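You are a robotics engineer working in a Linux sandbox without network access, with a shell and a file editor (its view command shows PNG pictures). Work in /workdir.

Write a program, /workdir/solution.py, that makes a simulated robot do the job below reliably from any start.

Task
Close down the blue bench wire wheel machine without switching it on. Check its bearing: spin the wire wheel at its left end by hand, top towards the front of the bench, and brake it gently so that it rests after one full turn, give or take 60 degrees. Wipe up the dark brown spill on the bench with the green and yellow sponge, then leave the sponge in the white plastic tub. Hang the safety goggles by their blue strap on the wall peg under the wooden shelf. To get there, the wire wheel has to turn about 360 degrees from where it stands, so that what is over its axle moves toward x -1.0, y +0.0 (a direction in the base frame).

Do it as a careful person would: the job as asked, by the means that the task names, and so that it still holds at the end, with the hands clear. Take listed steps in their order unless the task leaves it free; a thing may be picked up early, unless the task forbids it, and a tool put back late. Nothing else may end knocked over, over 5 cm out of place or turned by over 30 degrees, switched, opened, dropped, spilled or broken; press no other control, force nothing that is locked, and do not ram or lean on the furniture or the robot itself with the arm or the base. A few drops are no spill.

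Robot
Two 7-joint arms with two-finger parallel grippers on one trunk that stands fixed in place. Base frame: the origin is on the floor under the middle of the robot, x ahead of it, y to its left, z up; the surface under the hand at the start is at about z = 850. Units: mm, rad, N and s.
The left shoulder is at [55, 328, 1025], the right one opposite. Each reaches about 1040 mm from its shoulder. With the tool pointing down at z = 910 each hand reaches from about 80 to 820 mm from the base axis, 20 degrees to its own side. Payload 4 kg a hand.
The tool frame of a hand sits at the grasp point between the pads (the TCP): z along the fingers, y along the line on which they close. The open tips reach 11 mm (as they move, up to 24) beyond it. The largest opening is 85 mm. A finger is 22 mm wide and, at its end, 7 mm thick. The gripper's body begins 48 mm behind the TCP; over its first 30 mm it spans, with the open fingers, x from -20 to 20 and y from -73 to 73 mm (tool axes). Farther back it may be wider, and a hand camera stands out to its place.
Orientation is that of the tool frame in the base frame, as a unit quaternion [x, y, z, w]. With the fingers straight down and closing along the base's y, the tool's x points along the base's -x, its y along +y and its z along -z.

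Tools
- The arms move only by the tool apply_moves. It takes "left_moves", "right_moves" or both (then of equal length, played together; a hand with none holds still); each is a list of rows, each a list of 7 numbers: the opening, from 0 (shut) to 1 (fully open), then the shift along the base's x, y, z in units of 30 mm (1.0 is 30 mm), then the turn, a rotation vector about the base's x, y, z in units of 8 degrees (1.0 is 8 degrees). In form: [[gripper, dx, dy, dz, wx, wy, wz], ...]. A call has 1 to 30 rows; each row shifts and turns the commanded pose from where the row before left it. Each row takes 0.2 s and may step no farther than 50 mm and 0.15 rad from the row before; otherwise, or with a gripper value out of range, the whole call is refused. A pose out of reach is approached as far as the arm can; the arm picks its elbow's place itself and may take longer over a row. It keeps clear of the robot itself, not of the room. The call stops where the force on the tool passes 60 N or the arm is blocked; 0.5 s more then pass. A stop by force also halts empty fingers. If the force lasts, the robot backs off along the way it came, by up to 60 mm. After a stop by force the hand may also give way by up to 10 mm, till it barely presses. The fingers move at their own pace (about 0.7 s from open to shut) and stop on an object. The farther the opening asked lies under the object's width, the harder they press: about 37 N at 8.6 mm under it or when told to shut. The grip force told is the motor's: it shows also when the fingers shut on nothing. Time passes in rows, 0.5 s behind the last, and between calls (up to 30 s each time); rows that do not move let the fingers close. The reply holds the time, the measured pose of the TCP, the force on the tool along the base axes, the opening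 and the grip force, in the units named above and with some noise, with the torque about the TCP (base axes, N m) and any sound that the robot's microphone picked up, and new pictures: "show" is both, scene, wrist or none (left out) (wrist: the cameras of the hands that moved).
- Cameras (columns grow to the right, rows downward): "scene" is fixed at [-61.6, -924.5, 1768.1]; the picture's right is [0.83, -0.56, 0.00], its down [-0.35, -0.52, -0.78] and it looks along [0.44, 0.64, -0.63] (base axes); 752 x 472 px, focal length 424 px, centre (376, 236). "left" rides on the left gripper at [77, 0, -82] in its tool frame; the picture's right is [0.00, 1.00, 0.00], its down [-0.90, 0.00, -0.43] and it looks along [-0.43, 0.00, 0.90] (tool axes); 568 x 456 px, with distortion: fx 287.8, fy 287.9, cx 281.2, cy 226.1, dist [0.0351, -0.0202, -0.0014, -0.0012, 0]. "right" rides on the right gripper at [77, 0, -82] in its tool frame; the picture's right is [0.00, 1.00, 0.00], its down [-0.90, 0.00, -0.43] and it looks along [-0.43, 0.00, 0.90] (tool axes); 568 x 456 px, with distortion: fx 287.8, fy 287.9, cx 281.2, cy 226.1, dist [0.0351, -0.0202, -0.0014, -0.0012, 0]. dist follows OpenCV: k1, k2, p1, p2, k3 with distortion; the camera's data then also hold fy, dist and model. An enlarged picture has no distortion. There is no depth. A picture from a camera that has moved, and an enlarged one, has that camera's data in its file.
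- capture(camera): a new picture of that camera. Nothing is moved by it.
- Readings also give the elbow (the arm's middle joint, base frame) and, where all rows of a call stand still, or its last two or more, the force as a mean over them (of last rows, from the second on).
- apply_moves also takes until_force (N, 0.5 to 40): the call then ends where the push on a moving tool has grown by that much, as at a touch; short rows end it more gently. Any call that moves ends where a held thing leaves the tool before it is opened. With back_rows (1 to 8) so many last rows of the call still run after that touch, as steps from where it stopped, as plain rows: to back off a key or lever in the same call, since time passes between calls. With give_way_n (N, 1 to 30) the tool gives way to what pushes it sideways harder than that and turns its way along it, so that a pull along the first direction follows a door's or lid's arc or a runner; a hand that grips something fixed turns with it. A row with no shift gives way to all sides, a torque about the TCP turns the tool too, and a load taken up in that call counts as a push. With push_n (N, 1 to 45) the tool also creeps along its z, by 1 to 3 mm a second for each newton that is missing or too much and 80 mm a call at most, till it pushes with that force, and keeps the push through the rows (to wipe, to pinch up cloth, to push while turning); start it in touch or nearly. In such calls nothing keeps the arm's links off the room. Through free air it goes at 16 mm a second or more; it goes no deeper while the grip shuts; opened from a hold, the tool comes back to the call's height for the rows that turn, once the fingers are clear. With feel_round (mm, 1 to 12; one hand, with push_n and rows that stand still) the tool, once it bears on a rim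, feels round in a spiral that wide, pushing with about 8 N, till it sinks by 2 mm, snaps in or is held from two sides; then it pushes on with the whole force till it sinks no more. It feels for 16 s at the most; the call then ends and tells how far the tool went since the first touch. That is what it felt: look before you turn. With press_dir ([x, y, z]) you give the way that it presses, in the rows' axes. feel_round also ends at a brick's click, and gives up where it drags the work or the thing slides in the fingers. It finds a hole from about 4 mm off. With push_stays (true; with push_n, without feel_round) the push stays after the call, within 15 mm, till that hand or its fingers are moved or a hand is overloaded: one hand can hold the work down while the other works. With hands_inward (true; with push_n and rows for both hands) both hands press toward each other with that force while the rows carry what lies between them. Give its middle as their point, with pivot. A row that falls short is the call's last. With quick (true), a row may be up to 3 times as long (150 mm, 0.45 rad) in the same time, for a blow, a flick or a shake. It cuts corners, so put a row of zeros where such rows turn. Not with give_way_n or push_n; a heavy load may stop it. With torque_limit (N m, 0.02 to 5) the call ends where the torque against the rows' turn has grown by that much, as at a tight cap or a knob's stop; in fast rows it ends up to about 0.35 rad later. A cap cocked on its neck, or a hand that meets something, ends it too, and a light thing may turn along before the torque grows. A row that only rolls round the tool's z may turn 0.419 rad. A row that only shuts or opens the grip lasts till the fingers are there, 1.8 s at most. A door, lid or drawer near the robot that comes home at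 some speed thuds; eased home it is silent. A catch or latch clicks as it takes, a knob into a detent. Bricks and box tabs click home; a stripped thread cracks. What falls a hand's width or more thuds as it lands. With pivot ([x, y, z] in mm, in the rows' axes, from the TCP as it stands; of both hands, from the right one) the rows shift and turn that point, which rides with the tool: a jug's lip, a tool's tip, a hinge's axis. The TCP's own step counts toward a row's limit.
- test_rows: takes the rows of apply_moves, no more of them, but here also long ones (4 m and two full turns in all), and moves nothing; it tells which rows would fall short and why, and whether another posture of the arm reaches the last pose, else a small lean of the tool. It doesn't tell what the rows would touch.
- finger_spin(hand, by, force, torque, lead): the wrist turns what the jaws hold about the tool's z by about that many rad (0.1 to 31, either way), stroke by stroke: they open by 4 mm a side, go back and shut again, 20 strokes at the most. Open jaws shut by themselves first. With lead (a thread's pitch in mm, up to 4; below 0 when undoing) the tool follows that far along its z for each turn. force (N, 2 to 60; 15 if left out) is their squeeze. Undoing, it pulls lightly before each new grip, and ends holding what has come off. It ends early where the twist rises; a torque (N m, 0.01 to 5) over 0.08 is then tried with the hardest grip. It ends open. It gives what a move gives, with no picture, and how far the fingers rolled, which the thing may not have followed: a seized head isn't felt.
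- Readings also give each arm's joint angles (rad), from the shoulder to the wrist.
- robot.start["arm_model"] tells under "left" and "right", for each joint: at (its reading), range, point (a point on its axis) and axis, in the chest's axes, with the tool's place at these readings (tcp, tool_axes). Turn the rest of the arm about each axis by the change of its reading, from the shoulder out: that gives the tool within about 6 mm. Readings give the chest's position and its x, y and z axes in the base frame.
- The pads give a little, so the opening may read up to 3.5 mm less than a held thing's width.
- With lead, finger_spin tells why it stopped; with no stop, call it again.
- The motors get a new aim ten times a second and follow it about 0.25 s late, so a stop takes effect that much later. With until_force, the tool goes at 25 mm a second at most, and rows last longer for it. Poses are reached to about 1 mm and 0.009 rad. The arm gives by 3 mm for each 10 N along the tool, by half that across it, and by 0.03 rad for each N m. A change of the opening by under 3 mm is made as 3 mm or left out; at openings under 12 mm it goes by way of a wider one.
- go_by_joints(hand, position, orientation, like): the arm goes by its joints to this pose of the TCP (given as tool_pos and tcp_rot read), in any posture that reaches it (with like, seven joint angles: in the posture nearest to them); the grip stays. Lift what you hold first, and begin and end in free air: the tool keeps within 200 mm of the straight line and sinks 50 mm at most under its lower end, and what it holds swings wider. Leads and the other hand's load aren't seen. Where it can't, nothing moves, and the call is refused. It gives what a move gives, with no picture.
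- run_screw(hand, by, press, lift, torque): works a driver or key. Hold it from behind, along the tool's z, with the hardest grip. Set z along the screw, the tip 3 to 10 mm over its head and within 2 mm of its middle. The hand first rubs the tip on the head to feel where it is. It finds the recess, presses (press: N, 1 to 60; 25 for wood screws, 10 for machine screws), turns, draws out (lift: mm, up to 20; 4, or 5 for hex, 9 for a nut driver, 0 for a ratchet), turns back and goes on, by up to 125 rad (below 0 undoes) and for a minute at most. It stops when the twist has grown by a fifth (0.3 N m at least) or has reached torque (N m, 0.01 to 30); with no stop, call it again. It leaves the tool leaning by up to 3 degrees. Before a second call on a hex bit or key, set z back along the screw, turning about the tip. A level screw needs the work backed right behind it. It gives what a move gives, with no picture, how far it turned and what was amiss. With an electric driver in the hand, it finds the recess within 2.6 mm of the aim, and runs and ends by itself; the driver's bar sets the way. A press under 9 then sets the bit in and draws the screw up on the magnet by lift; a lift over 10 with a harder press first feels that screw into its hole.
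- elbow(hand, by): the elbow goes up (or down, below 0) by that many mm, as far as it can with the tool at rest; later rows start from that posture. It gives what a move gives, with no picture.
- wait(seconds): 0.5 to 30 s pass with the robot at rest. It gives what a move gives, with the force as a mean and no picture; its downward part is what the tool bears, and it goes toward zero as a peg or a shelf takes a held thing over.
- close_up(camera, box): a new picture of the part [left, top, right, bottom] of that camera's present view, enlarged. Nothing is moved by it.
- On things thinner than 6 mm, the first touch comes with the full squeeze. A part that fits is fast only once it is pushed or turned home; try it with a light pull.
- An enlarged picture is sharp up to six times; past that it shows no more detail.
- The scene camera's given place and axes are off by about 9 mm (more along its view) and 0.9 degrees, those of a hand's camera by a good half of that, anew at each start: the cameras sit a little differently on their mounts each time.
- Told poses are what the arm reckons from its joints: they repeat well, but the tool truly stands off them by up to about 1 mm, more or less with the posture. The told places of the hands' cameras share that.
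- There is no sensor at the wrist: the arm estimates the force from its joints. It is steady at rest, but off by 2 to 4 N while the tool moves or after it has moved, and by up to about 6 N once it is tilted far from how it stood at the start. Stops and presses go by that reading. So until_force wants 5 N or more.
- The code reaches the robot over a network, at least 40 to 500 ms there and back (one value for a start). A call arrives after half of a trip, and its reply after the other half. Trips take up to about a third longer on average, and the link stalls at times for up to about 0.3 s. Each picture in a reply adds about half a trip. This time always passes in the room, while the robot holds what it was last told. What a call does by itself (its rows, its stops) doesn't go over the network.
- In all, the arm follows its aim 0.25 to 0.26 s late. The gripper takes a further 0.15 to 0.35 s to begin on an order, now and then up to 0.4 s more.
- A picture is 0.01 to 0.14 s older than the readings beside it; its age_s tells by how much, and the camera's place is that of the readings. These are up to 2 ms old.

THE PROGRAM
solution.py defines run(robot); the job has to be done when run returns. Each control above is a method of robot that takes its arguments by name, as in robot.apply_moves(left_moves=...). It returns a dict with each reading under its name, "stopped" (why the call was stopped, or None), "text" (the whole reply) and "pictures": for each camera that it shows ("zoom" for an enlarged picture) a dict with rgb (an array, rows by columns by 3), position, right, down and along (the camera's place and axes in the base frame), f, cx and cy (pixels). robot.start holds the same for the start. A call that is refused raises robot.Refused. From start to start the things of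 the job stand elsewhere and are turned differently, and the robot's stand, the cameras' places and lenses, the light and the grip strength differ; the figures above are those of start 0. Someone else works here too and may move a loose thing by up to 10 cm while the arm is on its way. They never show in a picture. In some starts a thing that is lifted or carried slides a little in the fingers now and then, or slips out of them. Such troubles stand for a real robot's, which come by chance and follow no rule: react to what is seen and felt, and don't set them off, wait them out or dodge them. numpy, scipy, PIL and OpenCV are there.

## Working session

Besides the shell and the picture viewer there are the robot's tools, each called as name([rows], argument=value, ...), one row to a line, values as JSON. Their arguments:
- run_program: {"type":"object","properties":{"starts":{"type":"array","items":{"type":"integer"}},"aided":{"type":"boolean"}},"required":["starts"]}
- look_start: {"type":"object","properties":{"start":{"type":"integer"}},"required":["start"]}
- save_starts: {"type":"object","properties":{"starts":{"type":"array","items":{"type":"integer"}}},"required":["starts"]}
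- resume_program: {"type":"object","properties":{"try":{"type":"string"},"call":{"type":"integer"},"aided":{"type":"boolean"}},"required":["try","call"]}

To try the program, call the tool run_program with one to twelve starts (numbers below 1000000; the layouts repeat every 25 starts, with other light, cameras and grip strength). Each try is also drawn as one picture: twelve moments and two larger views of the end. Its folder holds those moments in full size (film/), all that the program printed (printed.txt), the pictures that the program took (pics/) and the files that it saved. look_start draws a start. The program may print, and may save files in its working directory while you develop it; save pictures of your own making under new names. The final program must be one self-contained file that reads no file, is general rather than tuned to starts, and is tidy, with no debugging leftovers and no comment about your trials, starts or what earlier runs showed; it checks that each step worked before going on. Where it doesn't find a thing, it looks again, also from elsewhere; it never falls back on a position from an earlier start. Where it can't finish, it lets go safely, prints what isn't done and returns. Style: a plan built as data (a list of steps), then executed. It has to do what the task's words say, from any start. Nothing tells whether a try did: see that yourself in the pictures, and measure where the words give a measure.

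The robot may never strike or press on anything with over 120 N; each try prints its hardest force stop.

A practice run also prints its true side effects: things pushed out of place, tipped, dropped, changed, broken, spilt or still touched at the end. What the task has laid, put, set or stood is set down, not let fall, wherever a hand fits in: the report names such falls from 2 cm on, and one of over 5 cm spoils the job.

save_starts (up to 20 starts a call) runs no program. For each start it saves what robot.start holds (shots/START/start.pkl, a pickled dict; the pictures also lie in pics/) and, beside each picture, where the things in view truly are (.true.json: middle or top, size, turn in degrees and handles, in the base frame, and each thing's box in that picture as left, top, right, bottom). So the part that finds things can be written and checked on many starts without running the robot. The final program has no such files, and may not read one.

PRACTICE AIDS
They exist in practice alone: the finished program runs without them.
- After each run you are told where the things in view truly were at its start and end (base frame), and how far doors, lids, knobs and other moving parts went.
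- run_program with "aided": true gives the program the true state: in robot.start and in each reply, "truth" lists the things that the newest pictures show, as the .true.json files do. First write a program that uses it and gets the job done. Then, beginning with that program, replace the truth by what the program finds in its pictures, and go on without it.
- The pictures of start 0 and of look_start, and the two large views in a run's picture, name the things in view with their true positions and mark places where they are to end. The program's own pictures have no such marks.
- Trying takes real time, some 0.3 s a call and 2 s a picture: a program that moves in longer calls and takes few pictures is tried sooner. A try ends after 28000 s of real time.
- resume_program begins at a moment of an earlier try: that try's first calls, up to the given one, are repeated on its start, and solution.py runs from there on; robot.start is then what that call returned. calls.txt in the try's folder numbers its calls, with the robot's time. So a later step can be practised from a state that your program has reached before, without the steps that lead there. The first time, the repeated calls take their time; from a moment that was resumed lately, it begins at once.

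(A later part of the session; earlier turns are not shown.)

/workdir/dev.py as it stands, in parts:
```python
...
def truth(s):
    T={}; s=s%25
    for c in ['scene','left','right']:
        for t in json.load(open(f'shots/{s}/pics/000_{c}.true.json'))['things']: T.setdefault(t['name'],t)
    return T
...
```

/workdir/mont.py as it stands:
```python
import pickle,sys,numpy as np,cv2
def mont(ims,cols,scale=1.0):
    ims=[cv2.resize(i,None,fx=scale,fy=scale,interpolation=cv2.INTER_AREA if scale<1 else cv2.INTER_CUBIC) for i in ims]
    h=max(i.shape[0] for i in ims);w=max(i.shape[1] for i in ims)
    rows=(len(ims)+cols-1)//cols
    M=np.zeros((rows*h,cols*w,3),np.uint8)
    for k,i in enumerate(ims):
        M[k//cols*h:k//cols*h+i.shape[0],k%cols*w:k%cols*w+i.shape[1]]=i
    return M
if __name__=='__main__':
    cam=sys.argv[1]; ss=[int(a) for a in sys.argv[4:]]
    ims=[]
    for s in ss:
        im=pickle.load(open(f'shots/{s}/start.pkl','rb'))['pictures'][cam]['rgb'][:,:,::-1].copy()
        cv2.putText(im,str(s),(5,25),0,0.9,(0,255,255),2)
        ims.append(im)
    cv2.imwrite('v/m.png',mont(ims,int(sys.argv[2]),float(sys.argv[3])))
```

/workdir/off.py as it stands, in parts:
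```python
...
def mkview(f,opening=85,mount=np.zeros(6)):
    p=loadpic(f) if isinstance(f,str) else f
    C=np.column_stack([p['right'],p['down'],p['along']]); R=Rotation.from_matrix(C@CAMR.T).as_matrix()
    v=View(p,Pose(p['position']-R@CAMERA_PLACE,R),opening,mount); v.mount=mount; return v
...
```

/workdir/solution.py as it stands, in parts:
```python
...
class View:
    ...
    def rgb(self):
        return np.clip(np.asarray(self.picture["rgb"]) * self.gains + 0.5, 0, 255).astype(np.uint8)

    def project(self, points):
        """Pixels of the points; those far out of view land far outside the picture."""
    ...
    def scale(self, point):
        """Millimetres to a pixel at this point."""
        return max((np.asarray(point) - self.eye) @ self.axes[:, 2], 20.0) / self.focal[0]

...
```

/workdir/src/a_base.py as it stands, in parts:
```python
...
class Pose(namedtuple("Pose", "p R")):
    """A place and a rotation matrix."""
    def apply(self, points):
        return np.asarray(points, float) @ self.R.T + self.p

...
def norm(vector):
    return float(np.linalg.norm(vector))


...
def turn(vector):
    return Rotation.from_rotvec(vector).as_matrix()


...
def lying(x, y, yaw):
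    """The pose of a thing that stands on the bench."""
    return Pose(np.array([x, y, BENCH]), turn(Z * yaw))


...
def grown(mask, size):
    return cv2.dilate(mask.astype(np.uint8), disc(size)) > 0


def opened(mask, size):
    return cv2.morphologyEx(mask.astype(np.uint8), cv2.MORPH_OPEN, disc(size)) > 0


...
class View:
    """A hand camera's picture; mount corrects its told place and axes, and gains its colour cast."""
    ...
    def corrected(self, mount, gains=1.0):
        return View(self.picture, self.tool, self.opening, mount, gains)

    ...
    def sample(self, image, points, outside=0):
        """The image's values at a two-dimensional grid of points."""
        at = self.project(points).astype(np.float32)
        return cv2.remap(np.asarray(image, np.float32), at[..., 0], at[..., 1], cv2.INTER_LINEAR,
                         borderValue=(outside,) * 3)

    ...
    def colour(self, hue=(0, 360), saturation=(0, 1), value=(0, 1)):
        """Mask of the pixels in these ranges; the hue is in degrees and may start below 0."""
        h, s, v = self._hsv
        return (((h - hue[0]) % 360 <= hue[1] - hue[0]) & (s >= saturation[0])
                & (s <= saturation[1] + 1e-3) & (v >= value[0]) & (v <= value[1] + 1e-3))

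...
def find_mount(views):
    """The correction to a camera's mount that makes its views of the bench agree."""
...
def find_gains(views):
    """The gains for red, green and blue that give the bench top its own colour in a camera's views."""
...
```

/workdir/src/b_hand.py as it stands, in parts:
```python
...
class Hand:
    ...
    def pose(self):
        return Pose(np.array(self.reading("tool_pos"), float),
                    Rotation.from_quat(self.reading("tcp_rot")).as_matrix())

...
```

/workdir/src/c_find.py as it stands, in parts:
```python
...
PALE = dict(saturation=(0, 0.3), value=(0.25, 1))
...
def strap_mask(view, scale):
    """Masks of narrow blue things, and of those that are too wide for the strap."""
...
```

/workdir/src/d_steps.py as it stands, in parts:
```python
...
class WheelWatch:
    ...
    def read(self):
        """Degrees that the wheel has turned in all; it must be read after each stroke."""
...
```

run_program(starts=[1002,1012], aided=true)

```text
start 1002: the program ran to its end; ended at 308 s after 164 calls; force stops 0; side effects: none; picture: runs/035_start1002/film.png
truly, at the start (base frame, mm): wire wheel middle [800.0, -48.0, 980.0], turned to 0.0 degrees (shut 0.0, open 360.0); sponge middle [367.0, 151.0, 866.0]; plastic tub middle [404.0, 359.0, 873.0], turned 157.0 degrees; safety goggles middle [562.0, -274.0, 887.0], turned 56.0 degrees; wall peg top [960.0, 0.0, 1304.0], turned -90.0 degrees; tape measure middle [630.0, 263.0, 883.0], turned -70.0 degrees; hammer middle [630.0, 543.0, 866.0], turned -86.0 degrees; steel bar middle [590.0, 80.0, 856.0], turned -90.0 degrees
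truly, at the end (base frame, mm): wire wheel middle [800.0, -48.0, 980.0], turned to 360.6 degrees (shut 0.0, open 360.0); sponge middle [415.0, 354.0, 870.0]; plastic tub middle [404.0, 359.0, 873.0], turned 157.0 degrees; safety goggles middle [921.0, -3.0, 1225.0], turned -76.0 degrees; wall peg top [960.0, 0.0, 1304.0], turned -90.0 degrees
truly, parts that move: wire wheel turns from 0 (shut) to 360 (open) degrees: 0 at the start, -2 to 360.6 on the way, 360.6 at the end; wire wheel switch turns from 0 (shut) to 35 (open) degrees: -0 at the start, -0 to -0 on the way, -0 at the end
All is done.

start 1012: the program ran to its end; ended at 289 s after 161 calls; force stops 0; side effects: none; picture: runs/035_start1012/film.png
truly, at the start (base frame, mm): wire wheel middle [850.0, -98.0, 980.0], turned to 0.0 degrees (shut 0.0, open 360.0); sponge middle [518.0, 160.0, 866.0]; plastic tub middle [435.0, 367.0, 873.0], turned -52.0 degrees; safety goggles middle [480.0, -388.0, 887.0], turned 173.0 degrees; tape measure middle [628.0, 250.0, 883.0], turned -70.0 degrees; hammer middle [628.0, 530.0, 866.0], turned -86.0 degrees
truly, at the end (base frame, mm): wire wheel middle [850.0, -98.0, 980.0], turned to 352.4 degrees (shut 0.0, open 360.0); sponge middle [441.0, 357.0, 870.0]; plastic tub middle [433.0, 367.0, 873.0], turned -52.0 degrees; safety goggles middle [970.0, -54.0, 1225.0], turned -61.0 degrees
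truly, parts that move: wire wheel turns from 0 (shut) to 360 (open) degrees: 0 at the start, -1.4 to 352.4 on the way, 352.4 at the end; wire wheel switch turns from 0 (shut) to 35 (open) degrees: -0 at the start, -0 to -0 on the way, -0 at the end
All is done.
```

```bash
cd /workdir && grep -A16 "== STEP hang" runs/035_start1012/log.txt | tail -3 | cut -c1-200; awk '/== STEP hang/{f=1} f' runs/035_start1012/log.txt | sed -n '18,50p' | cut -c1-200; cat dev.py | head -40; cat > probe1.py <<'E'
import pickle, numpy as np
def run(robot):
    s=robot.start
    print({k:v for k,v in s.items() if k in('text','stopped')})
    t=s.get('truth'); 
    for x in (t['things'] if isinstance(t,dict) else t or []):
        if 'gog' in x['name']: print(x)
E
cp probe1.py solution.py
```

```text
 135 t239 go r [ 536.4 -455.  1129.7] F [1.3 1.7 2.1] w 31.6 g 0.1 q [-0.2  0.4  0.1  1.  -0.   1.7 -2.3]  
 136 t240 ap r [ 535.5 -455.8  976.9] F [0.5 1.6 2.2] w 31.6 g 0.0 q [-0.2  0.5  0.1  1.4 -0.   1.2 -2.3]  
 137 capture {'camera': 'right'}
# dump 5
# best_sighting find_goggles [ 478.9 -390.1  850. ] yaw 168 trust 0.74 None
 138 t242 ap r [ 529.8 -458.3  977.8] F [1.5 1.8 1.2] w 31.6 g 0.0 q [-0.2  0.5  0.1  1.5 -0.   1.2 -2.3]  
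 139 t246 ap r [ 530.2 -458.1  876.8] F [0.4 0.7 2.3] w 31.6 g 0.0 q [-0.2  0.6  0.   1.6 -0.   0.9 -2.3] {'until_force': 8.0} 
 140 t248 ap r [ 530.2 -458.1  876.9] F [0.3 0.6 2.2] w 4.4 g 29.6 q [-0.2  0.6  0.   1.6 -0.   0.9 -2.3]  
 141 t249 ap r [ 502.3 -471.   977.8] F [ 0.9  1.2 -1. ] w 4.4 g 29.5 q [-0.3  0.4  0.1  1.5 -0.   1.2 -2.3]  
 142 capture {'camera': 'right'}
# dump 6
# follow_goggles  [ 453.1 -401.9  949.4] yaw 167 trust 0.60 None
# in hand back [60.8 28.1 16.9] turned [1.1 1.4 1.8] moved [-0.7  1.6 -0.5]
 143 t252 ap r [ 418.6 -444.  1271.1] F [1.  0.4 0.2] w 4.4 g 29.5 q [-0.3  0.2 -0.   0.8  0.   2.1 -2.3]  
 144 t254 go r [ 504.1 -330.5 1282.1] F [ 0.8  1.5 -0.4] w 4.4 g 29.0 q [-0.3 -0.  -0.1  1.3 -0.2  1.4 -1.7]  
 145 t257 go r [ 589.7 -217.1 1292.6] F [0.4 3.3 2. ] w 4.4 g 29.5 q [ 0.  -0.  -0.   1.6 -0.4  0.7 -1.2]  
 146 t259 go r [ 675.4 -105.  1303.2] F [0.8 1.  0.6] w 4.4 g 29.4 q [ 0.3  0.1 -0.   1.7 -0.6  0.1 -0.7]  
 147 t262 go r [ 760.4    8.4 1314.6] F [1.7 2.7 0.4] w 4.4 g 29.4 q [ 0.6  0.5  0.   1.4 -0.9 -0.6 -0. ]  
 148 capture {'camera': 'right'}
# dump 7
# follow_goggles  [ 802.4  -48.3 1260.4] yaw -85 trust 0.56 None
# in hand back [59.2 28.8  7.9] turned [1.1 8.  0.7] moved [-1.7  0.7 -9. ]
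 149 t264 ap r [ 850.1    2.5 1316.2] F [0.3 3.7 1.5] w 4.4 g 29.0 q [ 0.1  0.7 -0.5  1.2 -0.2 -0.3 -0.3]  
 150 capture {'camera': 'right'}
# dump 8
# follow_goggles  [ 908.   -42.6 1266.2] yaw -71 trust 0.56 None
# in hand back [58.9 28.5  5.8] turned [ 1.5  2.  -0.3] moved [-0.3 -0.3 -2. ]
 151 t265 ap r [ 855.6    2.4 1315.1] F [0.  3.4 1.9] w 4.4 g 29.6 q [ 0.1  0.7 -0.5  1.1 -0.2 -0.3 -0.3]  
 152 t270 ap r [ 956.6    2.4 1315.4] F [-1.   3.7  1.2] w 4.4 g 29.5 q [ 0.2  1.  -0.4  0.6 -0.2  0.  -0.3] {'until_force': 8.0} 
 153 t273 ap r [ 955.9    1.5 1284. ] F [0.6 3.4 6.2] w 4.4 g 30.1 q [ 0.2  1.  -0.5  0.7 -0.1 -0.1 -0.3] {'until_force': 10.0} 
 154 t274 ap r [ 955.9    1.5 1283.6] F [0.5 3.1 2. ] w 21.9 g 0.1 q [ 0.2  1.  -0.5  0.7 -0.1 -0.1 -0.3]  
 155 t276 ap r [ 821.2  -62.2 1271.2] F [1.1 3.3 1.5] w 21.9 g 0.1 q [-0.2  0.7 -0.7  1.4 -0.  -0.4 -0.3]  
 156 t277 ap r [ 820.8  -61.7 1271.5] F [0.8 4.3 2.1] w 85.2 g 0.1 q [-0.2  0.7 -0.8  1.4 -0.  -0.4 -0.4]  
 157 t279 ap r [ 791.1  -78.6 1272. ] F [1.7 3.  1.4] w 85.2 g 0.0 q [ 0.5  0.5  0.1  1.5 -0.7 -0.5  0.6]  
 158 capture {'camera': 'right'}
# dump 9
import json,glob,cv2,numpy as np
def truth(s):
    T={}; s=s%25
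    for c in ['scene','left','right']:
        for t in json.load(open(f'shots/{s}/pics/000_{c}.true.json'))['things']: T.setdefault(t['name'],t)
    return T
def loadpic(f):
    p={k:(np.array(v) if isinstance(v,list) else v) for k,v in json.load(open(f[:-4]+'.json')).items()}
    p['rgb']=cv2.imread(f)[:,:,::-1].copy(); return p
```

resume_program(try="034_start1012", call=141, aided=false)

```text
start 1012: the program ran to its end; ended at 253 s after 0 calls; force stops 0; side effects: none; picture: runs/036_start1012/film.png
truly, at the start (base frame, mm): wire wheel middle [850.0, -98.0, 980.0], turned to 0.0 degrees (shut 0.0, open 360.0); sponge middle [518.0, 160.0, 866.0]; plastic tub middle [435.0, 367.0, 873.0], turned -52.0 degrees; safety goggles middle [480.0, -388.0, 887.0], turned 173.0 degrees; tape measure middle [628.0, 250.0, 883.0], turned -70.0 degrees; hammer middle [628.0, 530.0, 866.0], turned -86.0 degrees
truly, at the end (base frame, mm): wire wheel middle [850.0, -98.0, 980.0], turned to 360.4 degrees (shut 0.0, open 360.0); sponge middle [442.0, 354.0, 870.0]; plastic tub middle [433.0, 366.0, 873.0], turned -52.0 degrees; safety goggles middle [409.0, -455.0, 890.0], turned 146.0 degrees
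truly, parts that move: wire wheel turns from 0 (shut) to 360 (open) degrees: 0 at the start, -1.7 to 360.4 on the way, 360.4 at the end; wire wheel switch turns from 0 (shut) to 35 (open) degrees: -0 at the start, -0 to -0 on the way, -0 at the end
{'stopped': 'stopped in row 3 (right hand): the held thing left the tool; the commanded pose is now the measured one', 'text': "time_s: 253.2\nleft_tool_pos: [309.7, 480.1, 1230.3]\nleft_tcp_rot: [0.966, 0.259, 0.002, 0.0]\nleft_contact_force: [-0.3, 0.1, 0.0]\nleft_torque: [0.03, 0.0, 0.05]\nleft_gripper_width: 85.2\nleft_grip_force: 0.1\nleft_joint angles: [-0.51, -0.023, 0.033, 1.29, 0.002, 1.873, 0.021]\nleft_elbow: [49.0, 330.0, 1444.7]\nright_tool_pos: [504.3, -469.5, 978.3]\nright_tcp_rot: [-0.26, 0.966, 0.0, -0.001]\nright_contact_force: [0.1, 0.3, 0.7]\nright_torque: [-0.03, -0.01, -0.05]\nright_gripper_width: 0.0\nright_grip_force: 24.8\nright_joint angles: [-0.304, 0.429, 0.002, 1.532, 0.002, 1.182, -2.311]\nright_elbow: [224.9, -388.0, 1407.0]\nright joints allow a turn about the tool's z of: [0.873, -6.283]\nchest position: [0.1, 0.1, 1024.8]\nchest axes: [[1.0, 0.0, 0.0], [0.0, 1.0, 0.0], [0.0, 0.0, 1.0]]\nstopped in row 3 (right hand): the held thing left the tool; the commanded pose is now the measured one"}
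```

resume_program(try="034_start1002", call=144, aided=true)

```text
start 1002: the program ran to its end; ended at 278 s after 0 calls; force stops 0; side effects: goggles is still touched; picture: runs/037_start1002/film.png
truly, at the start (base frame, mm): wire wheel middle [800.0, -48.0, 980.0], turned to 0.0 degrees (shut 0.0, open 360.0); sponge middle [367.0, 151.0, 866.0]; plastic tub middle [404.0, 359.0, 873.0], turned 157.0 degrees; safety goggles middle [562.0, -274.0, 887.0], turned 56.0 degrees; wall peg top [960.0, 0.0, 1304.0], turned -90.0 degrees; tape measure middle [630.0, 263.0, 883.0], turned -70.0 degrees; hammer middle [630.0, 543.0, 866.0], turned -86.0 degrees; steel bar middle [590.0, 80.0, 856.0], turned -90.0 degrees
truly, at the end (base frame, mm): wire wheel middle [800.0, -48.0, 980.0], turned to 360.1 degrees (shut 0.0, open 360.0); sponge middle [415.0, 353.0, 870.0]; plastic tub middle [403.0, 359.0, 873.0], turned 157.0 degrees; safety goggles middle [516.0, -295.0, 1283.0], turned 54.0 degrees; wall peg top [960.0, 0.0, 1304.0], turned -90.0 degrees
truly, parts that move: wire wheel turns from 0 (shut) to 360 (open) degrees: 0 at the start, -1.9 to 360.7 on the way, 360.1 at the end; wire wheel switch turns from 0 (shut) to 35 (open) degrees: -0 at the start, -0 to -0 on the way, -0 at the end
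{'stopped': None, 'text': "time_s: 277.7\nleft_tool_pos: [310.7, 480.0, 1230.1]\nleft_tcp_rot: [0.966, 0.259, -0.001, -0.001]\nleft_contact_force: [-0.1, -0.9, 1.1]\nleft_torque: [0.24, 0.17, 0.09]\nleft_gripper_width: 85.2\nleft_grip_force: 0.0\nleft_joint angles: [-0.148, -0.03, 0.38, 1.293, 0.012, 1.878, 0.007]\nleft_elbow: [49.0, 334.0, 1445.0]\nright_tool_pos: [432.2, -303.9, 1271.8]\nright_tcp_rot: [0.686, 0.727, 0.001, 0.002]\nright_contact_force: [-1.4, 0.1, 0.0]\nright_torque: [-0.02, -0.07, -0.09]\nright_gripper_width: 4.3\nright_grip_force: 21.7\nright_joint angles: [0.051, 0.225, -0.028, 0.86, 0.009, 2.051, 1.553]\nright_elbow: [154.2, -331.0, 1435.0]\nright hand out of reach, approached as far as the arm can: row 8 (row 8: joint 6 at its end (1 is at the shoulder); short by 8.0 mm and 0.0 rad)\nright joints allow a turn about the tool's z of: [4.712, -1.571]\nchest position: [0.1, 0.0, 1025.0]\nchest axes: [[1.0, 0.0, -0.0001], [0.0, 1.0, 0.0], [0.0001, 0.0, 1.0]]"}
{'name': 'safety goggles', 'centre': [516.0, -295.0, 1283.0], 'size': [164.0, 159.0, 76.0], 'yaw': 54.0, 'tilt': 11, 'foot_top_z': [1224.0, 1341.0]}
```

```bash
cd /workdir && python - <<'E'
from dev import *
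T=truth(2); print(T['safety goggles'])
import json
for s in range(25):
    T=truth(s); h=np.array(T['wire wheel'].get('pivot',T['wire wheel']['centre'])) if 'wire wheel' in T else None
    g=T.get('safety goggles')
    print(s,h,None if g is None or h is None else (np.array(g['centre'])-h).round(), g and g.get('yaw'))
print(T.keys())
E
```

```text
{'name': 'safety goggles', 'centre': [562.0, -274.0, 887.0], 'size': [164.0, 159.0, 76.0], 'yaw': 56.0, 'tilt': 1, 'foot_top_z': [849.0, 926.0], 'box': [295, 190, 356, 243]}
0 [ 700. -350.  980.] [-366. -279.  -93.] 11.0
1 [ 700. -100.  980.] [-172. -239.  -93.] 58.0
2 [800. -50. 980.] [-238. -224.  -93.] 56.0
3 [ 700. -150.  980.] [-113. -315.  -93.] -154.0
4 [800. -50. 980.] [-290. -268.  -93.] -119.0
5 [ 700. -350.  980.] [-412. -139.  -93.] -166.0
6 [ 650. -150.  980.] [-345. -181.  -93.] 30.0
7 [ 750. -200.  980.] [-253. -207.  -93.] -60.0
8 [ 650. -150.  980.] [-322. -262.  -93.] -106.0
9 [ 750. -100.  980.] [-290. -205.  -93.] -97.0
10 [ 750. -300.  980.] [-382. -245.  -93.] 160.0
11 [ 650. -400.  980.] [-361. -199.  -93.] 35.0
12 [ 850. -100.  980.] [-370. -288.  -93.] 173.0
13 [ 650. -150.  980.] [-167. -210.  -93.] 118.0
14 [ 650. -300.  980.] [-278. -150.  -93.] 173.0
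15 [ 750. -150.  980.] [-164. -268.  -93.] 58.0
16 [ 700. -350.  980.] [-312. -296.  -93.] -47.0
17 [ 650. -200.  980.] [-107. -298.  -93.] -104.0
18 [ 700. -250.  980.] [-284. -234.  -93.] -151.0
19 [ 700. -100.  980.] [-293. -293.  -93.] -47.0
20 [ 800. -250.  980.] [-283. -218.  -93.] 176.0
21 [ 850. -200.  980.] [-169. -214.  -93.] -6.0
22 [ 750. -200.  980.] [-238. -297.  -93.] -14.0
23 [ 650. -100.  980.] [-195. -208.  -93.] -122.0
24 [ 750. -200.  980.] [-232. -130.  -93.] 103.0
dict_keys(['wire wheel', 'sponge', 'plastic tub', 'safety goggles', 'hammer', 'tape measure', 'wire wheel switch', 'pliers', 'steel bar'])
```

```bash
cd /workdir && python - <<'E'
import glob,re
for d in sorted(glob.glob('runs/02[5-9]_*')+glob.glob('runs/035_*')):
    try: L=open(d+'/log.txt').read()
    except: continue
    if '== STEP hang' not in L: continue
    L=L[L.index('== STEP hang'):]
    g=re.findall(r' w ([\d.]+) g ([\d.]+)',L); g=[(float(a),float(b)) for a,b in g if float(b)>5]
    ih=re.findall(r'in hand back \[(.*?)\] turned \[(.*?)\]',L)
    print(d[5:],g[0] if g else None,' | '.join(' '.join(a.split())+' / '+' '.join(b.split()) for a,b in ih))
E
```

```text
026_start613 (5.2, 22.1) 48.7 19. 14.1 / 0.4 0.8 4.2 | 49. 18.9 13.8 / 3.2 1.7 0.4 | 49.6 18.8 13.7 / 0.6 0.7 0.1
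026_start614 (4.8, 40.0) 59.5 26.4 13.6 / 1.7 1.1 1.2 | 59.6 26.9 10.3 / -0.8 4. 0.4 | 60. 26.5 10.6 / -0.3 -0.5 -0.3
026_start615 (5.2, 25.8) 61.9 27.4 8. / 0.3 9.6 1.1 | 60.8 28.4 10.2 / -0.1 -2. 0.9 | 60.4 28.6 11.3 / -0.4 -1.5 0.1
027_start606 (5.7, 22.8) 60.7 -27.5 15.6 / -1.4 0.7 -1.9 | 60.3 -28.1 11.3 / -2.2 4.3 -1. | 60.5 -28. 10.6 / -0.7 0.6 0.3
027_start610 (4.6, 39.2) 60. 29.1 16.8 / 1.5 0.6 1.7 | 59.1 30.4 15.5 / 1.1 2.2 1.4 | 59.4 30. 13.9 / 0.5 1.3 -0.2
027_start617 (5.4, 32.8) 62.6 -25.3 7.7 / -0.3 9.9 1.7 | 61. -27.9 9.8 / -0.7 -3.2 -2.4 | 60.9 -28. 9.9 / 0.5 0. 0.1
027_start618 (4.8, 19.8) 60.8 28.5 16.8 / 0.9 2.1 2.2 | 60.6 28.4 13.2 / 1.7 4. 0.5 | 60.7 28.5 12.8 / 1.5 0.7 0.4
027_start619 (4.4, 20.1) 61.6 29. 18.2 / 2.6 2. 2.4 | 61.7 29.3 16. / 1.4 2. 0.8 | 61.5 29.2 16.7 / -0.3 -0.5 -0.1
027_start621 (4.3, 17.5) 61.7 29.2 16. / 2.9 3.6 2.6 | 60.9 30.1 15.4 / 1. 1.1 1.1 | 60.5 30.6 16.5 / -0.3 -1. 0.2
027_start622 (4.3, 32.4) 61.3 27.2 14.6 / 1.5 3.8 0.9 | 61. 28.1 15.2 / 0.9 -0.3 0.9 | 60.9 28.5 15.6 / 0.9 -0.1 0.3
027_start623 (5.7, 24.6) 59.3 -31.4 20. / -1.3 0.2 -4.1 | 58.6 -31.9 19.3 / -1. 1.6 -1. | 58.7 -31.7 18.9 / 0. -0. 0.1
027_start624 (4.3, 31.0) 60.6 28.1 17.4 / 2.1 1.5 1.7 | 60.1 28.7 16.5 / 0.2 1.2 0.5 | 60.9 29.1 17. / -0.2 0.2 0.2
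029_start700 (4.4, 29.8) 60.6 28.7 17.7 / 1.9 1.1 1.6 | 60.3 29.5 17. / 0.7 1.5 0.6 | 61. 29.2 17. / 1.2 1.1 -0.1
029_start701 (4.4, 24.5) 59.7 26.4 11.5 / -0.1 2.6 1. | 59.5 27.1 11.1 / 0.2 0.7 0.9 | 59.6 27.3 11.1 / -0.1 0.3 -0.
029_start702 (4.4, 32.4) 60.8 28.1 16.3 / 2.4 2.6 1.8 | 59.5 29.6 13.2 / 3.5 4.3 2.2 | 59.8 29.9 13.2 / -0.1 -0.3 -0.
029_start703 (5.3, 38.1) 59.7 27.5 16.6 / 2.1 0. 0.8 | 58.8 29. 16.8 / 0.8 1. 1.5 | 58.9 28.7 16.6 / 0.5 1.1 -0.1
029_start704 (4.3, 24.6) 61.3 28.4 13.9 / -0.1 3.7 1.5 | 60.6 30.1 9.6 / -1. 3.4 1.1 | 60.2 30.6 12.1 / -2. -1.6 0.5
029_start705 (4.9, 39.8) 61. 29.3 13.4 / 1.9 5.2 2.2 | 60.2 30.4 12.8 / 0.1 1.4 1. | 60.7 30. 13.1 / 0.5 0.7 -0.2
029_start707 (4.3, 37.8) 61.3 28.1 17.6 / 1.8 1.3 1.7 | 60.6 28.8 16.9 / 1.3 1.8 0.9 | 60.6 28.6 16.6 / 0.2 -0.6 -0.3
029_start708 (5.2, 32.2) 60.8 28.8 12.7 / -0.5 4.8 2.8 | 61.1 28.9 11.8 / 0.3 0.6 0.2 | 61.2 28.5 10.4 / 0.4 1.2 -0.7
029_start709 (4.8, 18.5) 61.9 27.4 14.4 / 0.4 3.4 0.5 | 61.4 29.1 13.8 / 1. 1.2 1.5 | 61.7 29. 14. / 0.7 -0.4 0.2
029_start711 (4.5, 35.4) 61.4 27.8 17.5 / 3.3 2.7 1.7 | 61.1 28.9 11.9 / 1.3 5.1 1.4 | 61.2 28.6 11.7 / -0.2 0.3 -0.2
029_start712 (4.8, 23.2) 60.9 28.9 20.3 / 3.7 0. 2.5 | 60.1 29.4 19.7 / -0.5 -0.1 0.3 | 60. 29.5 19.5 / -0. 0.9 0.
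029_start720 (4.4, 36.3) 60.3 27.9 16.5 / 1.3 1.3 1.7 | 60.1 28.8 17. / 1.3 0.4 0.8 | 60.3 28.5 17. / 0.8 0.1 -0.3
035_start1002 (4.3, 21.5) 61.2 28.4 12.1 / 2.2 6.4 2.2 | 60.3 29.5 7.3 / 2.4 6. 1.1 | 60.4 29.7 8.1 / 0.4 -0.5 0.1
035_start1012 (4.4, 29.6) 60.8 28.1 16.9 / 1.1 1.4 1.8 | 59.2 28.8 7.9 / 1.1 8. 0.7 | 58.9 28.5 5.8 / 1.5 2. -0.3
```

resume_program(try="034_start1002", call=145, aided=true)

```text
start 1002: the program ran to its end; ended at 281 s after 0 calls; force stops 0; side effects: goggles is still touched; picture: runs/038_start1002/film.png
truly, at the start (base frame, mm): wire wheel middle [800.0, -48.0, 980.0], turned to 0.0 degrees (shut 0.0, open 360.0); sponge middle [367.0, 151.0, 866.0]; plastic tub middle [404.0, 359.0, 873.0], turned 157.0 degrees; safety goggles middle [562.0, -274.0, 887.0], turned 56.0 degrees; wall peg top [960.0, 0.0, 1304.0], turned -90.0 degrees; tape measure middle [630.0, 263.0, 883.0], turned -70.0 degrees; hammer middle [630.0, 543.0, 866.0], turned -86.0 degrees; steel bar middle [590.0, 80.0, 856.0], turned -90.0 degrees
truly, at the end (base frame, mm): wire wheel middle [800.0, -48.0, 980.0], turned to 360.1 degrees (shut 0.0, open 360.0); sponge middle [415.0, 353.0, 870.0]; plastic tub middle [403.0, 359.0, 873.0], turned 157.0 degrees; safety goggles middle [574.0, -242.0, 1324.0], turned 37.0 degrees; wall peg top [960.0, 0.0, 1304.0], turned -90.0 degrees
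truly, parts that move: wire wheel turns from 0 (shut) to 360 (open) degrees: 0 at the start, 0 to 360.1 on the way, 360.1 at the end
{'stopped': None, 'text': 'time_s: 280.8\nleft_tool_pos: [310.7, 480.0, 1230.0]\nleft_tcp_rot: [0.966, 0.259, -0.002, 0.0]\nleft_contact_force: [-0.2, -1.5, 1.5]\nleft_torque: [0.36, 0.1, 0.15]\nleft_gripper_width: 85.2\nleft_grip_force: 0.0\nleft_joint angles: [-0.148, -0.028, 0.38, 1.293, 0.012, 1.878, 0.007]\nleft_elbow: [50.0, 334.0, 1445.0]\nright_tool_pos: [505.1, -214.7, 1281.3]\nright_tcp_rot: [0.753, 0.587, 0.296, 0.031]\nright_contact_force: [0.6, -2.0, -0.5]\nright_torque: [0.17, 0.08, 0.08]\nright_gripper_width: 4.8\nright_grip_force: 21.7\nright_joint angles: [0.024, -0.01, -0.045, 1.29, -0.279, 1.321, 1.246]\nright_elbow: [56.2, -335.0, 1446.0]\nchest position: [0.1, 0.0, 1025.0]\nchest axes: [[1.0, 0.0, 0.0], [0.0, 1.0, 0.0], [0.0, 0.0, 1.0]]'}
{'name': 'safety goggles', 'centre': [573.0, -241.0, 1324.0], 'size': [164.0, 159.0, 76.0], 'yaw': 37.0, 'tilt': 44, 'foot_top_z': [1235.0, 1413.0]}
```

resume_program(try="034_start1002", call=145, aided=false)

```text
start 1002: the program ran to its end; ended at 281 s after 0 calls; force stops 0; side effects: goggles is still touched; picture: runs/039_start1002/film.png
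truly, at the start (base frame, mm): wire wheel middle [800.0, -48.0, 980.0], turned to 0.0 degrees (shut 0.0, open 360.0); sponge middle [367.0, 151.0, 866.0]; plastic tub middle [404.0, 359.0, 873.0], turned 157.0 degrees; safety goggles middle [562.0, -274.0, 887.0], turned 56.0 degrees; wall peg top [960.0, 0.0, 1304.0], turned -90.0 degrees; tape measure middle [630.0, 263.0, 883.0], turned -70.0 degrees; hammer middle [630.0, 543.0, 866.0], turned -86.0 degrees; steel bar middle [590.0, 80.0, 856.0], turned -90.0 degrees
truly, at the end (base frame, mm): wire wheel middle [800.0, -48.0, 980.0], turned to 360.1 degrees (shut 0.0, open 360.0); sponge middle [415.0, 353.0, 870.0]; plastic tub middle [403.0, 359.0, 873.0], turned 157.0 degrees; safety goggles middle [574.0, -240.0, 1325.0], turned 37.0 degrees; wall peg top [960.0, 0.0, 1304.0], turned -90.0 degrees
truly, parts that move: wire wheel turns from 0 (shut) to 360 (open) degrees: 0 at the start, 0 to 360.1 on the way, 360.1 at the end
{'stopped': None, 'text': 'time_s: 280.8\nleft_tool_pos: [310.7, 480.0, 1230.0]\nleft_tcp_rot: [0.966, 0.259, -0.002, 0.0]\nleft_contact_force: [-0.3, -1.5, 1.6]\nleft_torque: [0.36, 0.07, 0.15]\nleft_gripper_width: 85.2\nleft_grip_force: 0.0\nleft_joint angles: [-0.148, -0.028, 0.38, 1.293, 0.012, 1.878, 0.007]\nleft_elbow: [50.0, 334.0, 1445.0]\nright_tool_pos: [505.1, -214.8, 1281.3]\nright_tcp_rot: [0.753, 0.587, 0.296, 0.031]\nright_contact_force: [0.6, -2.0, -0.5]\nright_torque: [0.17, 0.08, 0.08]\nright_gripper_width: 4.8\nright_grip_force: 21.8\nright_joint angles: [0.024, -0.01, -0.045, 1.29, -0.279, 1.321, 1.246]\nright_elbow: [56.2, -335.0, 1446.0]\nchest position: [0.1, 0.0, 1025.0]\nchest axes: [[1.0, 0.0, 0.0], [0.0, 1.0, 0.0], [0.0, 0.0, 1.0]]'}
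```

```bash
cd /workdir && cp final_v1.py solution.py && a=runs/034_start1002/pics; b=runs/034_start1012/pics; python - <<'E'
import cv2,glob
from mont import mont
from off import *
ims=[]
for d,c in (('034_start1002',[506,-203,928]),('034_start1012',[388,-483,864])):
    fs=sorted(glob.glob(f'runs/{d}/pics/*_right.png')+glob.glob(f'runs/{d}/pics/*_left.png'))
    k=0
    for f in fs:
        n=int(f.split('/')[-1][:3])
        if not 176<n<222: continue
        v=mkview(f); p=v.project(np.array(c,float)); s=v.scale(c); r=int(115/s)
        if not(20<p[0]<548 and 20<p[1]<436): continue
        im=cv2.copyMakeBorder(v.rgb[:,:,::-1],300,300,300,300,0)[int(p[1])+300-r:int(p[1])+300+r,int(p[0])+300-r:int(p[0])+300+r]
        im=cv2.resize(im,(300,300),interpolation=cv2.INTER_CUBIC); cv2.putText(im,d[-4:]+f.split('/')[-1][:-4],(3,15),0,0.5,(0,255,255),1); ims.append(im)
cv2.imwrite('v/m.png',mont(ims,6))
E
```

```text
(no output)
```

View /workdir/v/m.png

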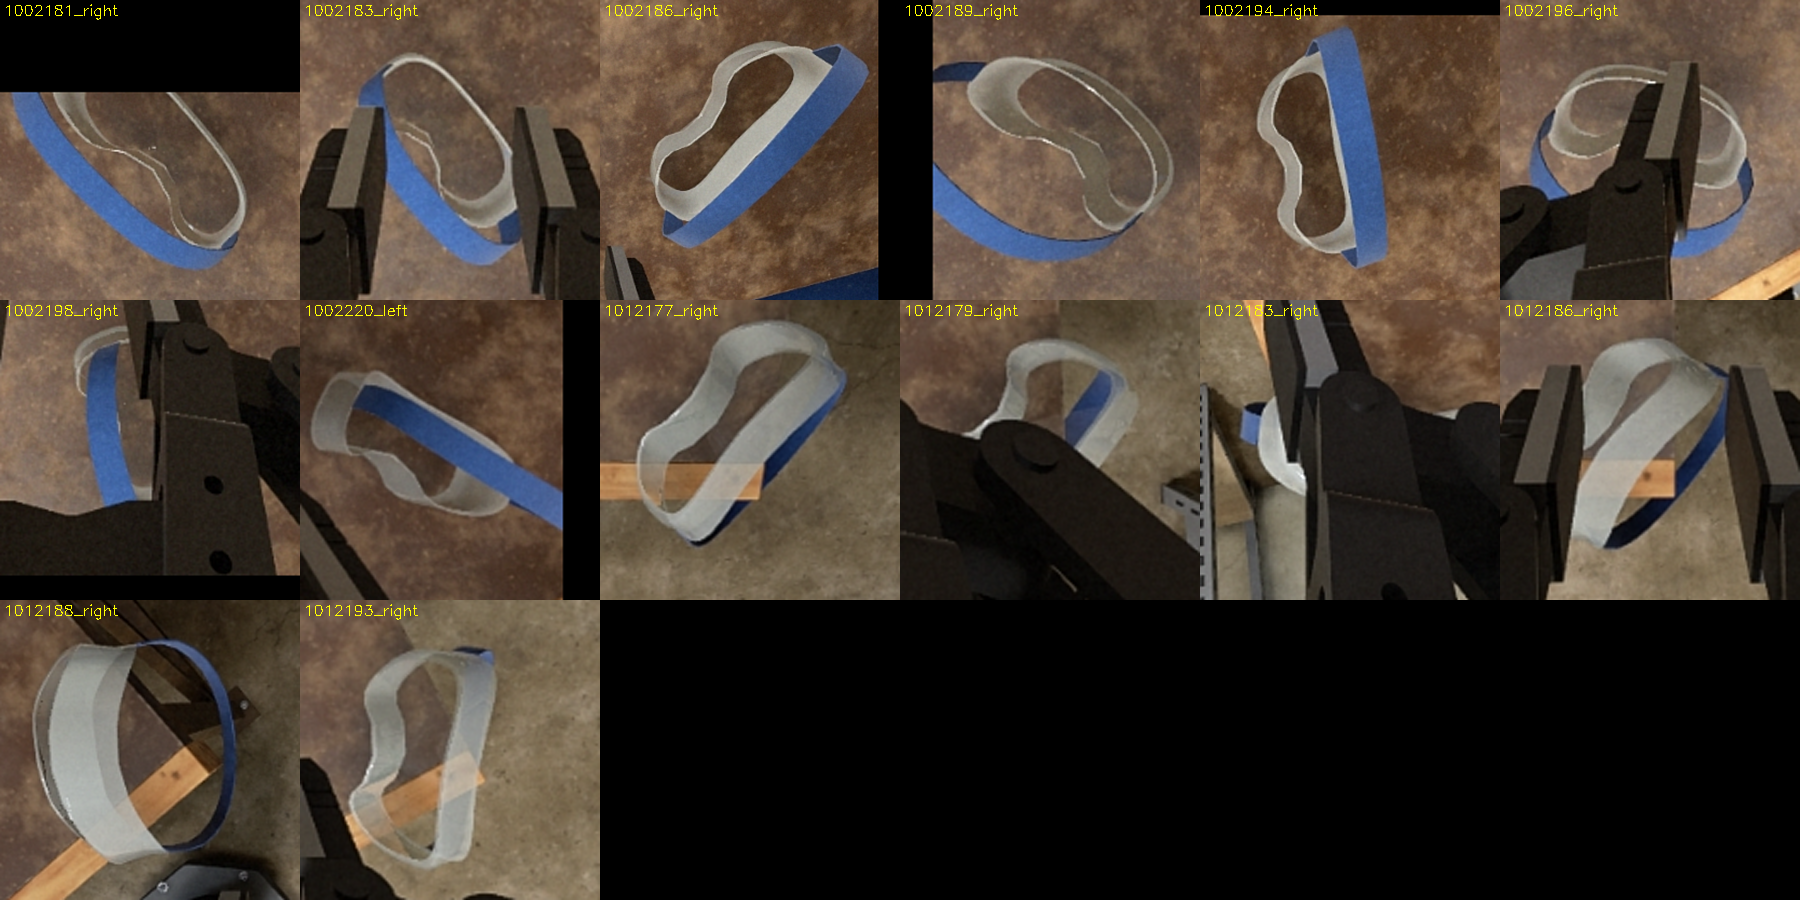

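```bash
cd /workdir && cat > g1.py <<'E'
from off import *
from mont import mont
def runviews(d,hand='right'):
    fs=sorted(glob.glob(f'runs/{d}/pics/*_{hand}.png'))
    own=[mkview(f) for f in fs[1:5]]
    m,g=find_mount(own),find_gains(own)
    return {int(f.split('/')[-1][:3]):mkview(f,32).corrected(m,g) for f in fs},m,g
if __name__=='__main__':
    out={}
    for d in ('034_start1002','034_start1012'):
        V,m,g=runviews(d); print(m,g)
        out[d]={n:(v.picture,v.tool.p,v.tool.R,m,g) for n,v in V.items() if 150<n<300}
    pickle.dump(out,open('v/gv.pkl','wb'))
E
python g1.py
cat > g2.py <<'E'
from off import *
from mont import mont
G=pickle.load(open('v/gv.pkl','rb'))
def V(d,n,op=32):
    p,a,b,m,g=G[d][n]; return View(p,Pose(a,b),op,m,g)
A='034_start1002';B='034_start1012'
def band(q,angles,offs):
    a,b,e,y0,phi,w=q[:6]
    s,c=(np.sign(t)*np.abs(t)**e for t in(np.sin(angles),np.cos(angles)))
    R=turn(-X*np.radians(phi))
    pts=np.vstack([np.column_stack([a*s,b*(c-1),0*s+o*w]) for o in offs])
    return pts@R.T+[0,76.9,9.8]
if __name__=='__main__':
    sets=[([V(A,n) for n in (181,183,186,189,194,196)],None),([V(A,167),V(A,155)][:1],lying(562,-274,np.radians(56))),([V(B,166)],lying(479,-390,np.radians(168)))]
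    # standing guess
    best=None
    def prep(v,c):
        s=v.scale(c); blue,wide=strap_mask(v,s); px=np.argwhere(blue)[:,::-1].astype(float)
        px=px[np.linalg.norm(px-v.project(c),axis=1)*s<125]
        return v,s,px[::max(len(px)//400,1)],cv2.distanceTransform((~blue).astype(np.uint8),cv2.DIST_L2,5),~(v.hidden|wide|grown(opened(v.colour(**PALE),5),3))
    P=[[prep(v,np.array([506,-203,950.]) if p is None else p.apply([0,20,20])) for v in vs] for vs,p in sets]
    def res(q,pose,ps,sc):
        B_=pose.apply(band(q,np.linspace(-q[6],q[6],200),np.linspace(-1,1,16))); L=pose.apply(band(q,np.linspace(-q[6],q[6],60),(-.95,0,.95)))
        o=[]
        for v,s,px,gap,clear in ps:
            o+=[cKDTree(v.project(B_)).query(px)[0]*s,v.sample(gap,L[None])[0]*s*v.sample(clear,L[None])[0]]
        o=np.concatenate(o); return sc*np.sqrt(np.log1p((o/sc)**2))
    q=np.array([79.7,63,0.88,0,21,9,1.95])
    mv=lambda p,n:Pose(p.p+n[:3]*10,turn(n[3:]*0.2)@p.R)
    def lsq(f,n):
        return least_squares(f,np.zeros(n),lambda x:np.column_stack([(f(x+s)-f(x-s))/0.06 for s in 0.03*np.eye(n)]),max_nfev=25)
    fits=[]
    for yaw in (41,221):
        g=Pose(np.array([506,-203,928.]),turn(Z*np.radians(yaw))@turn(X*np.radians(105)))
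        g=Pose(g.p-g.R@[0,0,37],g.R)
        for sc in(10,3):
            r=lsq(lambda n:res(q,mv(g,n),P[0],sc),6); g=mv(g,r.x)
        fits.append((r.cost,g)); print(yaw,r.cost,g.apply([0,0,37]),g.R.round(2).tolist())
    poses=[min(fits,key=lambda f:f[0])[1],sets[1][1],sets[2][1]]
    qs=np.array([3,3,.05,0,3,1,.1])
    for sc in (3,1.5,1):
        def f(n):
            qq=q+n[:7]*qs
            return np.concatenate([res(qq,mv(poses[0],n[7:13]),P[0],sc)]+[res(qq,mv(poses[i],np.array([*n[10+3*i:12+3*i],0,0,0,n[12+3*i]])),P[i],sc) for i in(1,2)]+[0.3*n])
        r=lsq(f,19); n=r.x; q=q+n[:7]*qs; poses=[mv(poses[0],n[7:13])]+[mv(poses[i],np.array([*n[10+3*i:12+3*i],0,0,0,n[12+3*i]])) for i in(1,2)]
        print(sc,r.cost,q.round(2).tolist())
    pickle.dump((q,[(p.p,p.R) for p in poses]),open('v/gq.pkl','wb'))
    print([ (p.p,p.R.round(2).tolist()) for p in poses])
E
time python g2.py
```

```text
[ -1.6   1.9 -11.8  -0.    0.   -0. ] [1. 1. 1.]
[-1.8  1.7 -2.3  0.   0.  -0. ] [1. 1. 1.]
41 2224.5952487600334 [ 501.7 -200.5  927.1] [[0.78, 0.01, 0.63], [0.63, -0.05, -0.78], [0.03, 1.0, -0.05]]
221 2220.308555084859 [ 504.2 -203.7  928.2] [[-0.78, -0.41, -0.47], [-0.62, 0.48, 0.62], [-0.03, 0.78, -0.63]]
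3 1863.6427317474913 [79.46, 61.89, 0.89, 0.0, 21.04, 11.82, 1.97]
1.5 1173.2692072332175 [79.54, 61.93, 0.89, 0.0, 20.55, 11.76, 1.97]
1 881.9330527023151 [79.62, 61.86, 0.89, 0.0, 20.33, 11.75, 1.97]
[(array([ 521.8, -226.8,  951.9]), [[-0.78, -0.43, -0.46], [-0.63, 0.5, 0.6], [-0.02, 0.75, -0.66]]), (array([ 562.4, -274.7,  850. ]), [[0.57, -0.82, 0.0], [0.82, 0.57, 0.0], [0.0, 0.0, 1.0]]), (array([ 480. , -389.1,  850. ]), [[-0.98, -0.2, 0.0], [0.2, -0.98, 0.0], [0.0, 0.0, 1.0]])]
real	0m23.467s
user	0m34.263s
sys	0m0.080s
```

```bash
cd /workdir && python - <<'E'
s=open('g2.py').read()
s=s.replace("pts=np.vstack([np.column_stack([a*s,b*(c-1),0*s+o*w]) for o in offs])\n    return pts@R.T+[0,76.9,9.8]",
"mid=np.column_stack([a*s,b*(c-1),0*s])@R.T+[0,76.9,q[8]]; mid[:,2]+=q[9]*(1-c)*(c+0.4)\n    return np.vstack([mid+o*w*turn(-X*np.radians(q[7]))[:,2] for o in offs])")
s=s.replace("q=np.array([79.7,63,0.88,0,21,9,1.95])","q=np.array([79.7,63,0.88,0,21,11,1.95,10,11,0])").replace("qs=np.array([3,3,.05,0,3,1,.1])","qs=np.array([3,3,.05,0,3,1,.1,6,2,3])")
s=s.replace("for yaw in (41,221)","for yaw in (41,)").replace("105","90")
s=s.replace("qq=q+n[:7]*qs","qq=q+n[NQ]*qs").replace("r=lsq(f,19); n=r.x; q=q+n[:7]*qs","r=lsq(f,22); n=r.x; q=q+n[NQ]*qs").replace("A='034","NQ=[0,1,2,3,4,5,6,19,20,21]\nA='034")
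open('g2.py','w').write(s)
E
time python g2.py
cat > g3.py <<'E'
from g2 import *
q,ps=pickle.load(open('v/gq.pkl','rb')); ps=[Pose(*p) for p in ps]
def frame(hw=81,hh=34,zc=36,y0=-79,k=30,d=40,e=0.55):
    t=np.linspace(0,2*np.pi,60); x=hw*np.sign(np.sin(t))*np.abs(np.sin(t))**e; z=zc+hh*np.sign(np.cos(t))*np.abs(np.cos(t))**e
    return np.vstack([np.column_stack([x,y0+k*(x/80)**2+dd,z]) for dd in (0,d)])
ims=[]
for v,p in [(V(A,n),ps[0]) for n in (183,186,189,194)]+[(V(A,167),ps[1]),(V(B,166),ps[2])]+[(V(A,n),ps[1]) for n in()]:
    c=p.apply([0,0,37]); px=v.project(c); r=int(115/v.scale(c)); K=600/(2*r)
    im=cv2.copyMakeBorder(v.rgb[:,:,::-1],400,400,400,400,0)[int(px[1])+400-r:int(px[1])+400+r,int(px[0])+400-r:int(px[0])+400+r]
    im=cv2.resize(im,(600,600),interpolation=cv2.INTER_CUBIC)
    F=frame()
    for pts,col in ((band(q,np.linspace(-q[6],q[6],40),(-1,1)),(0,255,255)),(F[:60],(0,0,255)),(F[60:],(0,255,0))):
        for u in v.project(p.apply(pts)): cv2.circle(im,tuple(np.int32((u-np.int32(px)+r+0.5)*K).tolist()),2,col,-1)
    ims.append(im)
cv2.imwrite('v/m.png',mont(ims,3))
E
python g3.py
```

```text
41 1359.8780433723032 [ 503.  -201.9  927.3] [[0.78, -0.03, 0.62], [0.62, -0.02, -0.79], [0.03, 1.0, 0.0]]
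3 1558.6708639218496 [79.35, 61.05, 0.9, 0.0, 22.4, 11.13, 1.99, 12.9, 9.72, 3.29]
1.5 958.7877043080068 [79.43, 60.87, 0.93, 0.0, 23.36, 10.97, 2.0, 13.11, 9.24, 2.69]
1 744.1464932525182 [79.41, 60.86, 0.93, 0.0, 23.39, 10.96, 2.0, 13.0, 9.23, 2.62]
[(array([ 478.4, -171.4,  928.5]), [[0.78, -0.01, 0.62], [0.62, -0.06, -0.78], [0.05, 1.0, -0.05]]), (array([ 561.8, -274.9,  850. ]), [[0.58, -0.82, 0.0], [0.82, 0.58, 0.0], [0.0, 0.0, 1.0]]), (array([ 480.1, -389.6,  850. ]), [[-0.99, -0.17, 0.0], [0.17, -0.99, 0.0], [0.0, 0.0, 1.0]])]
real	0m26.001s
user	0m34.716s
sys	0m0.106s
```

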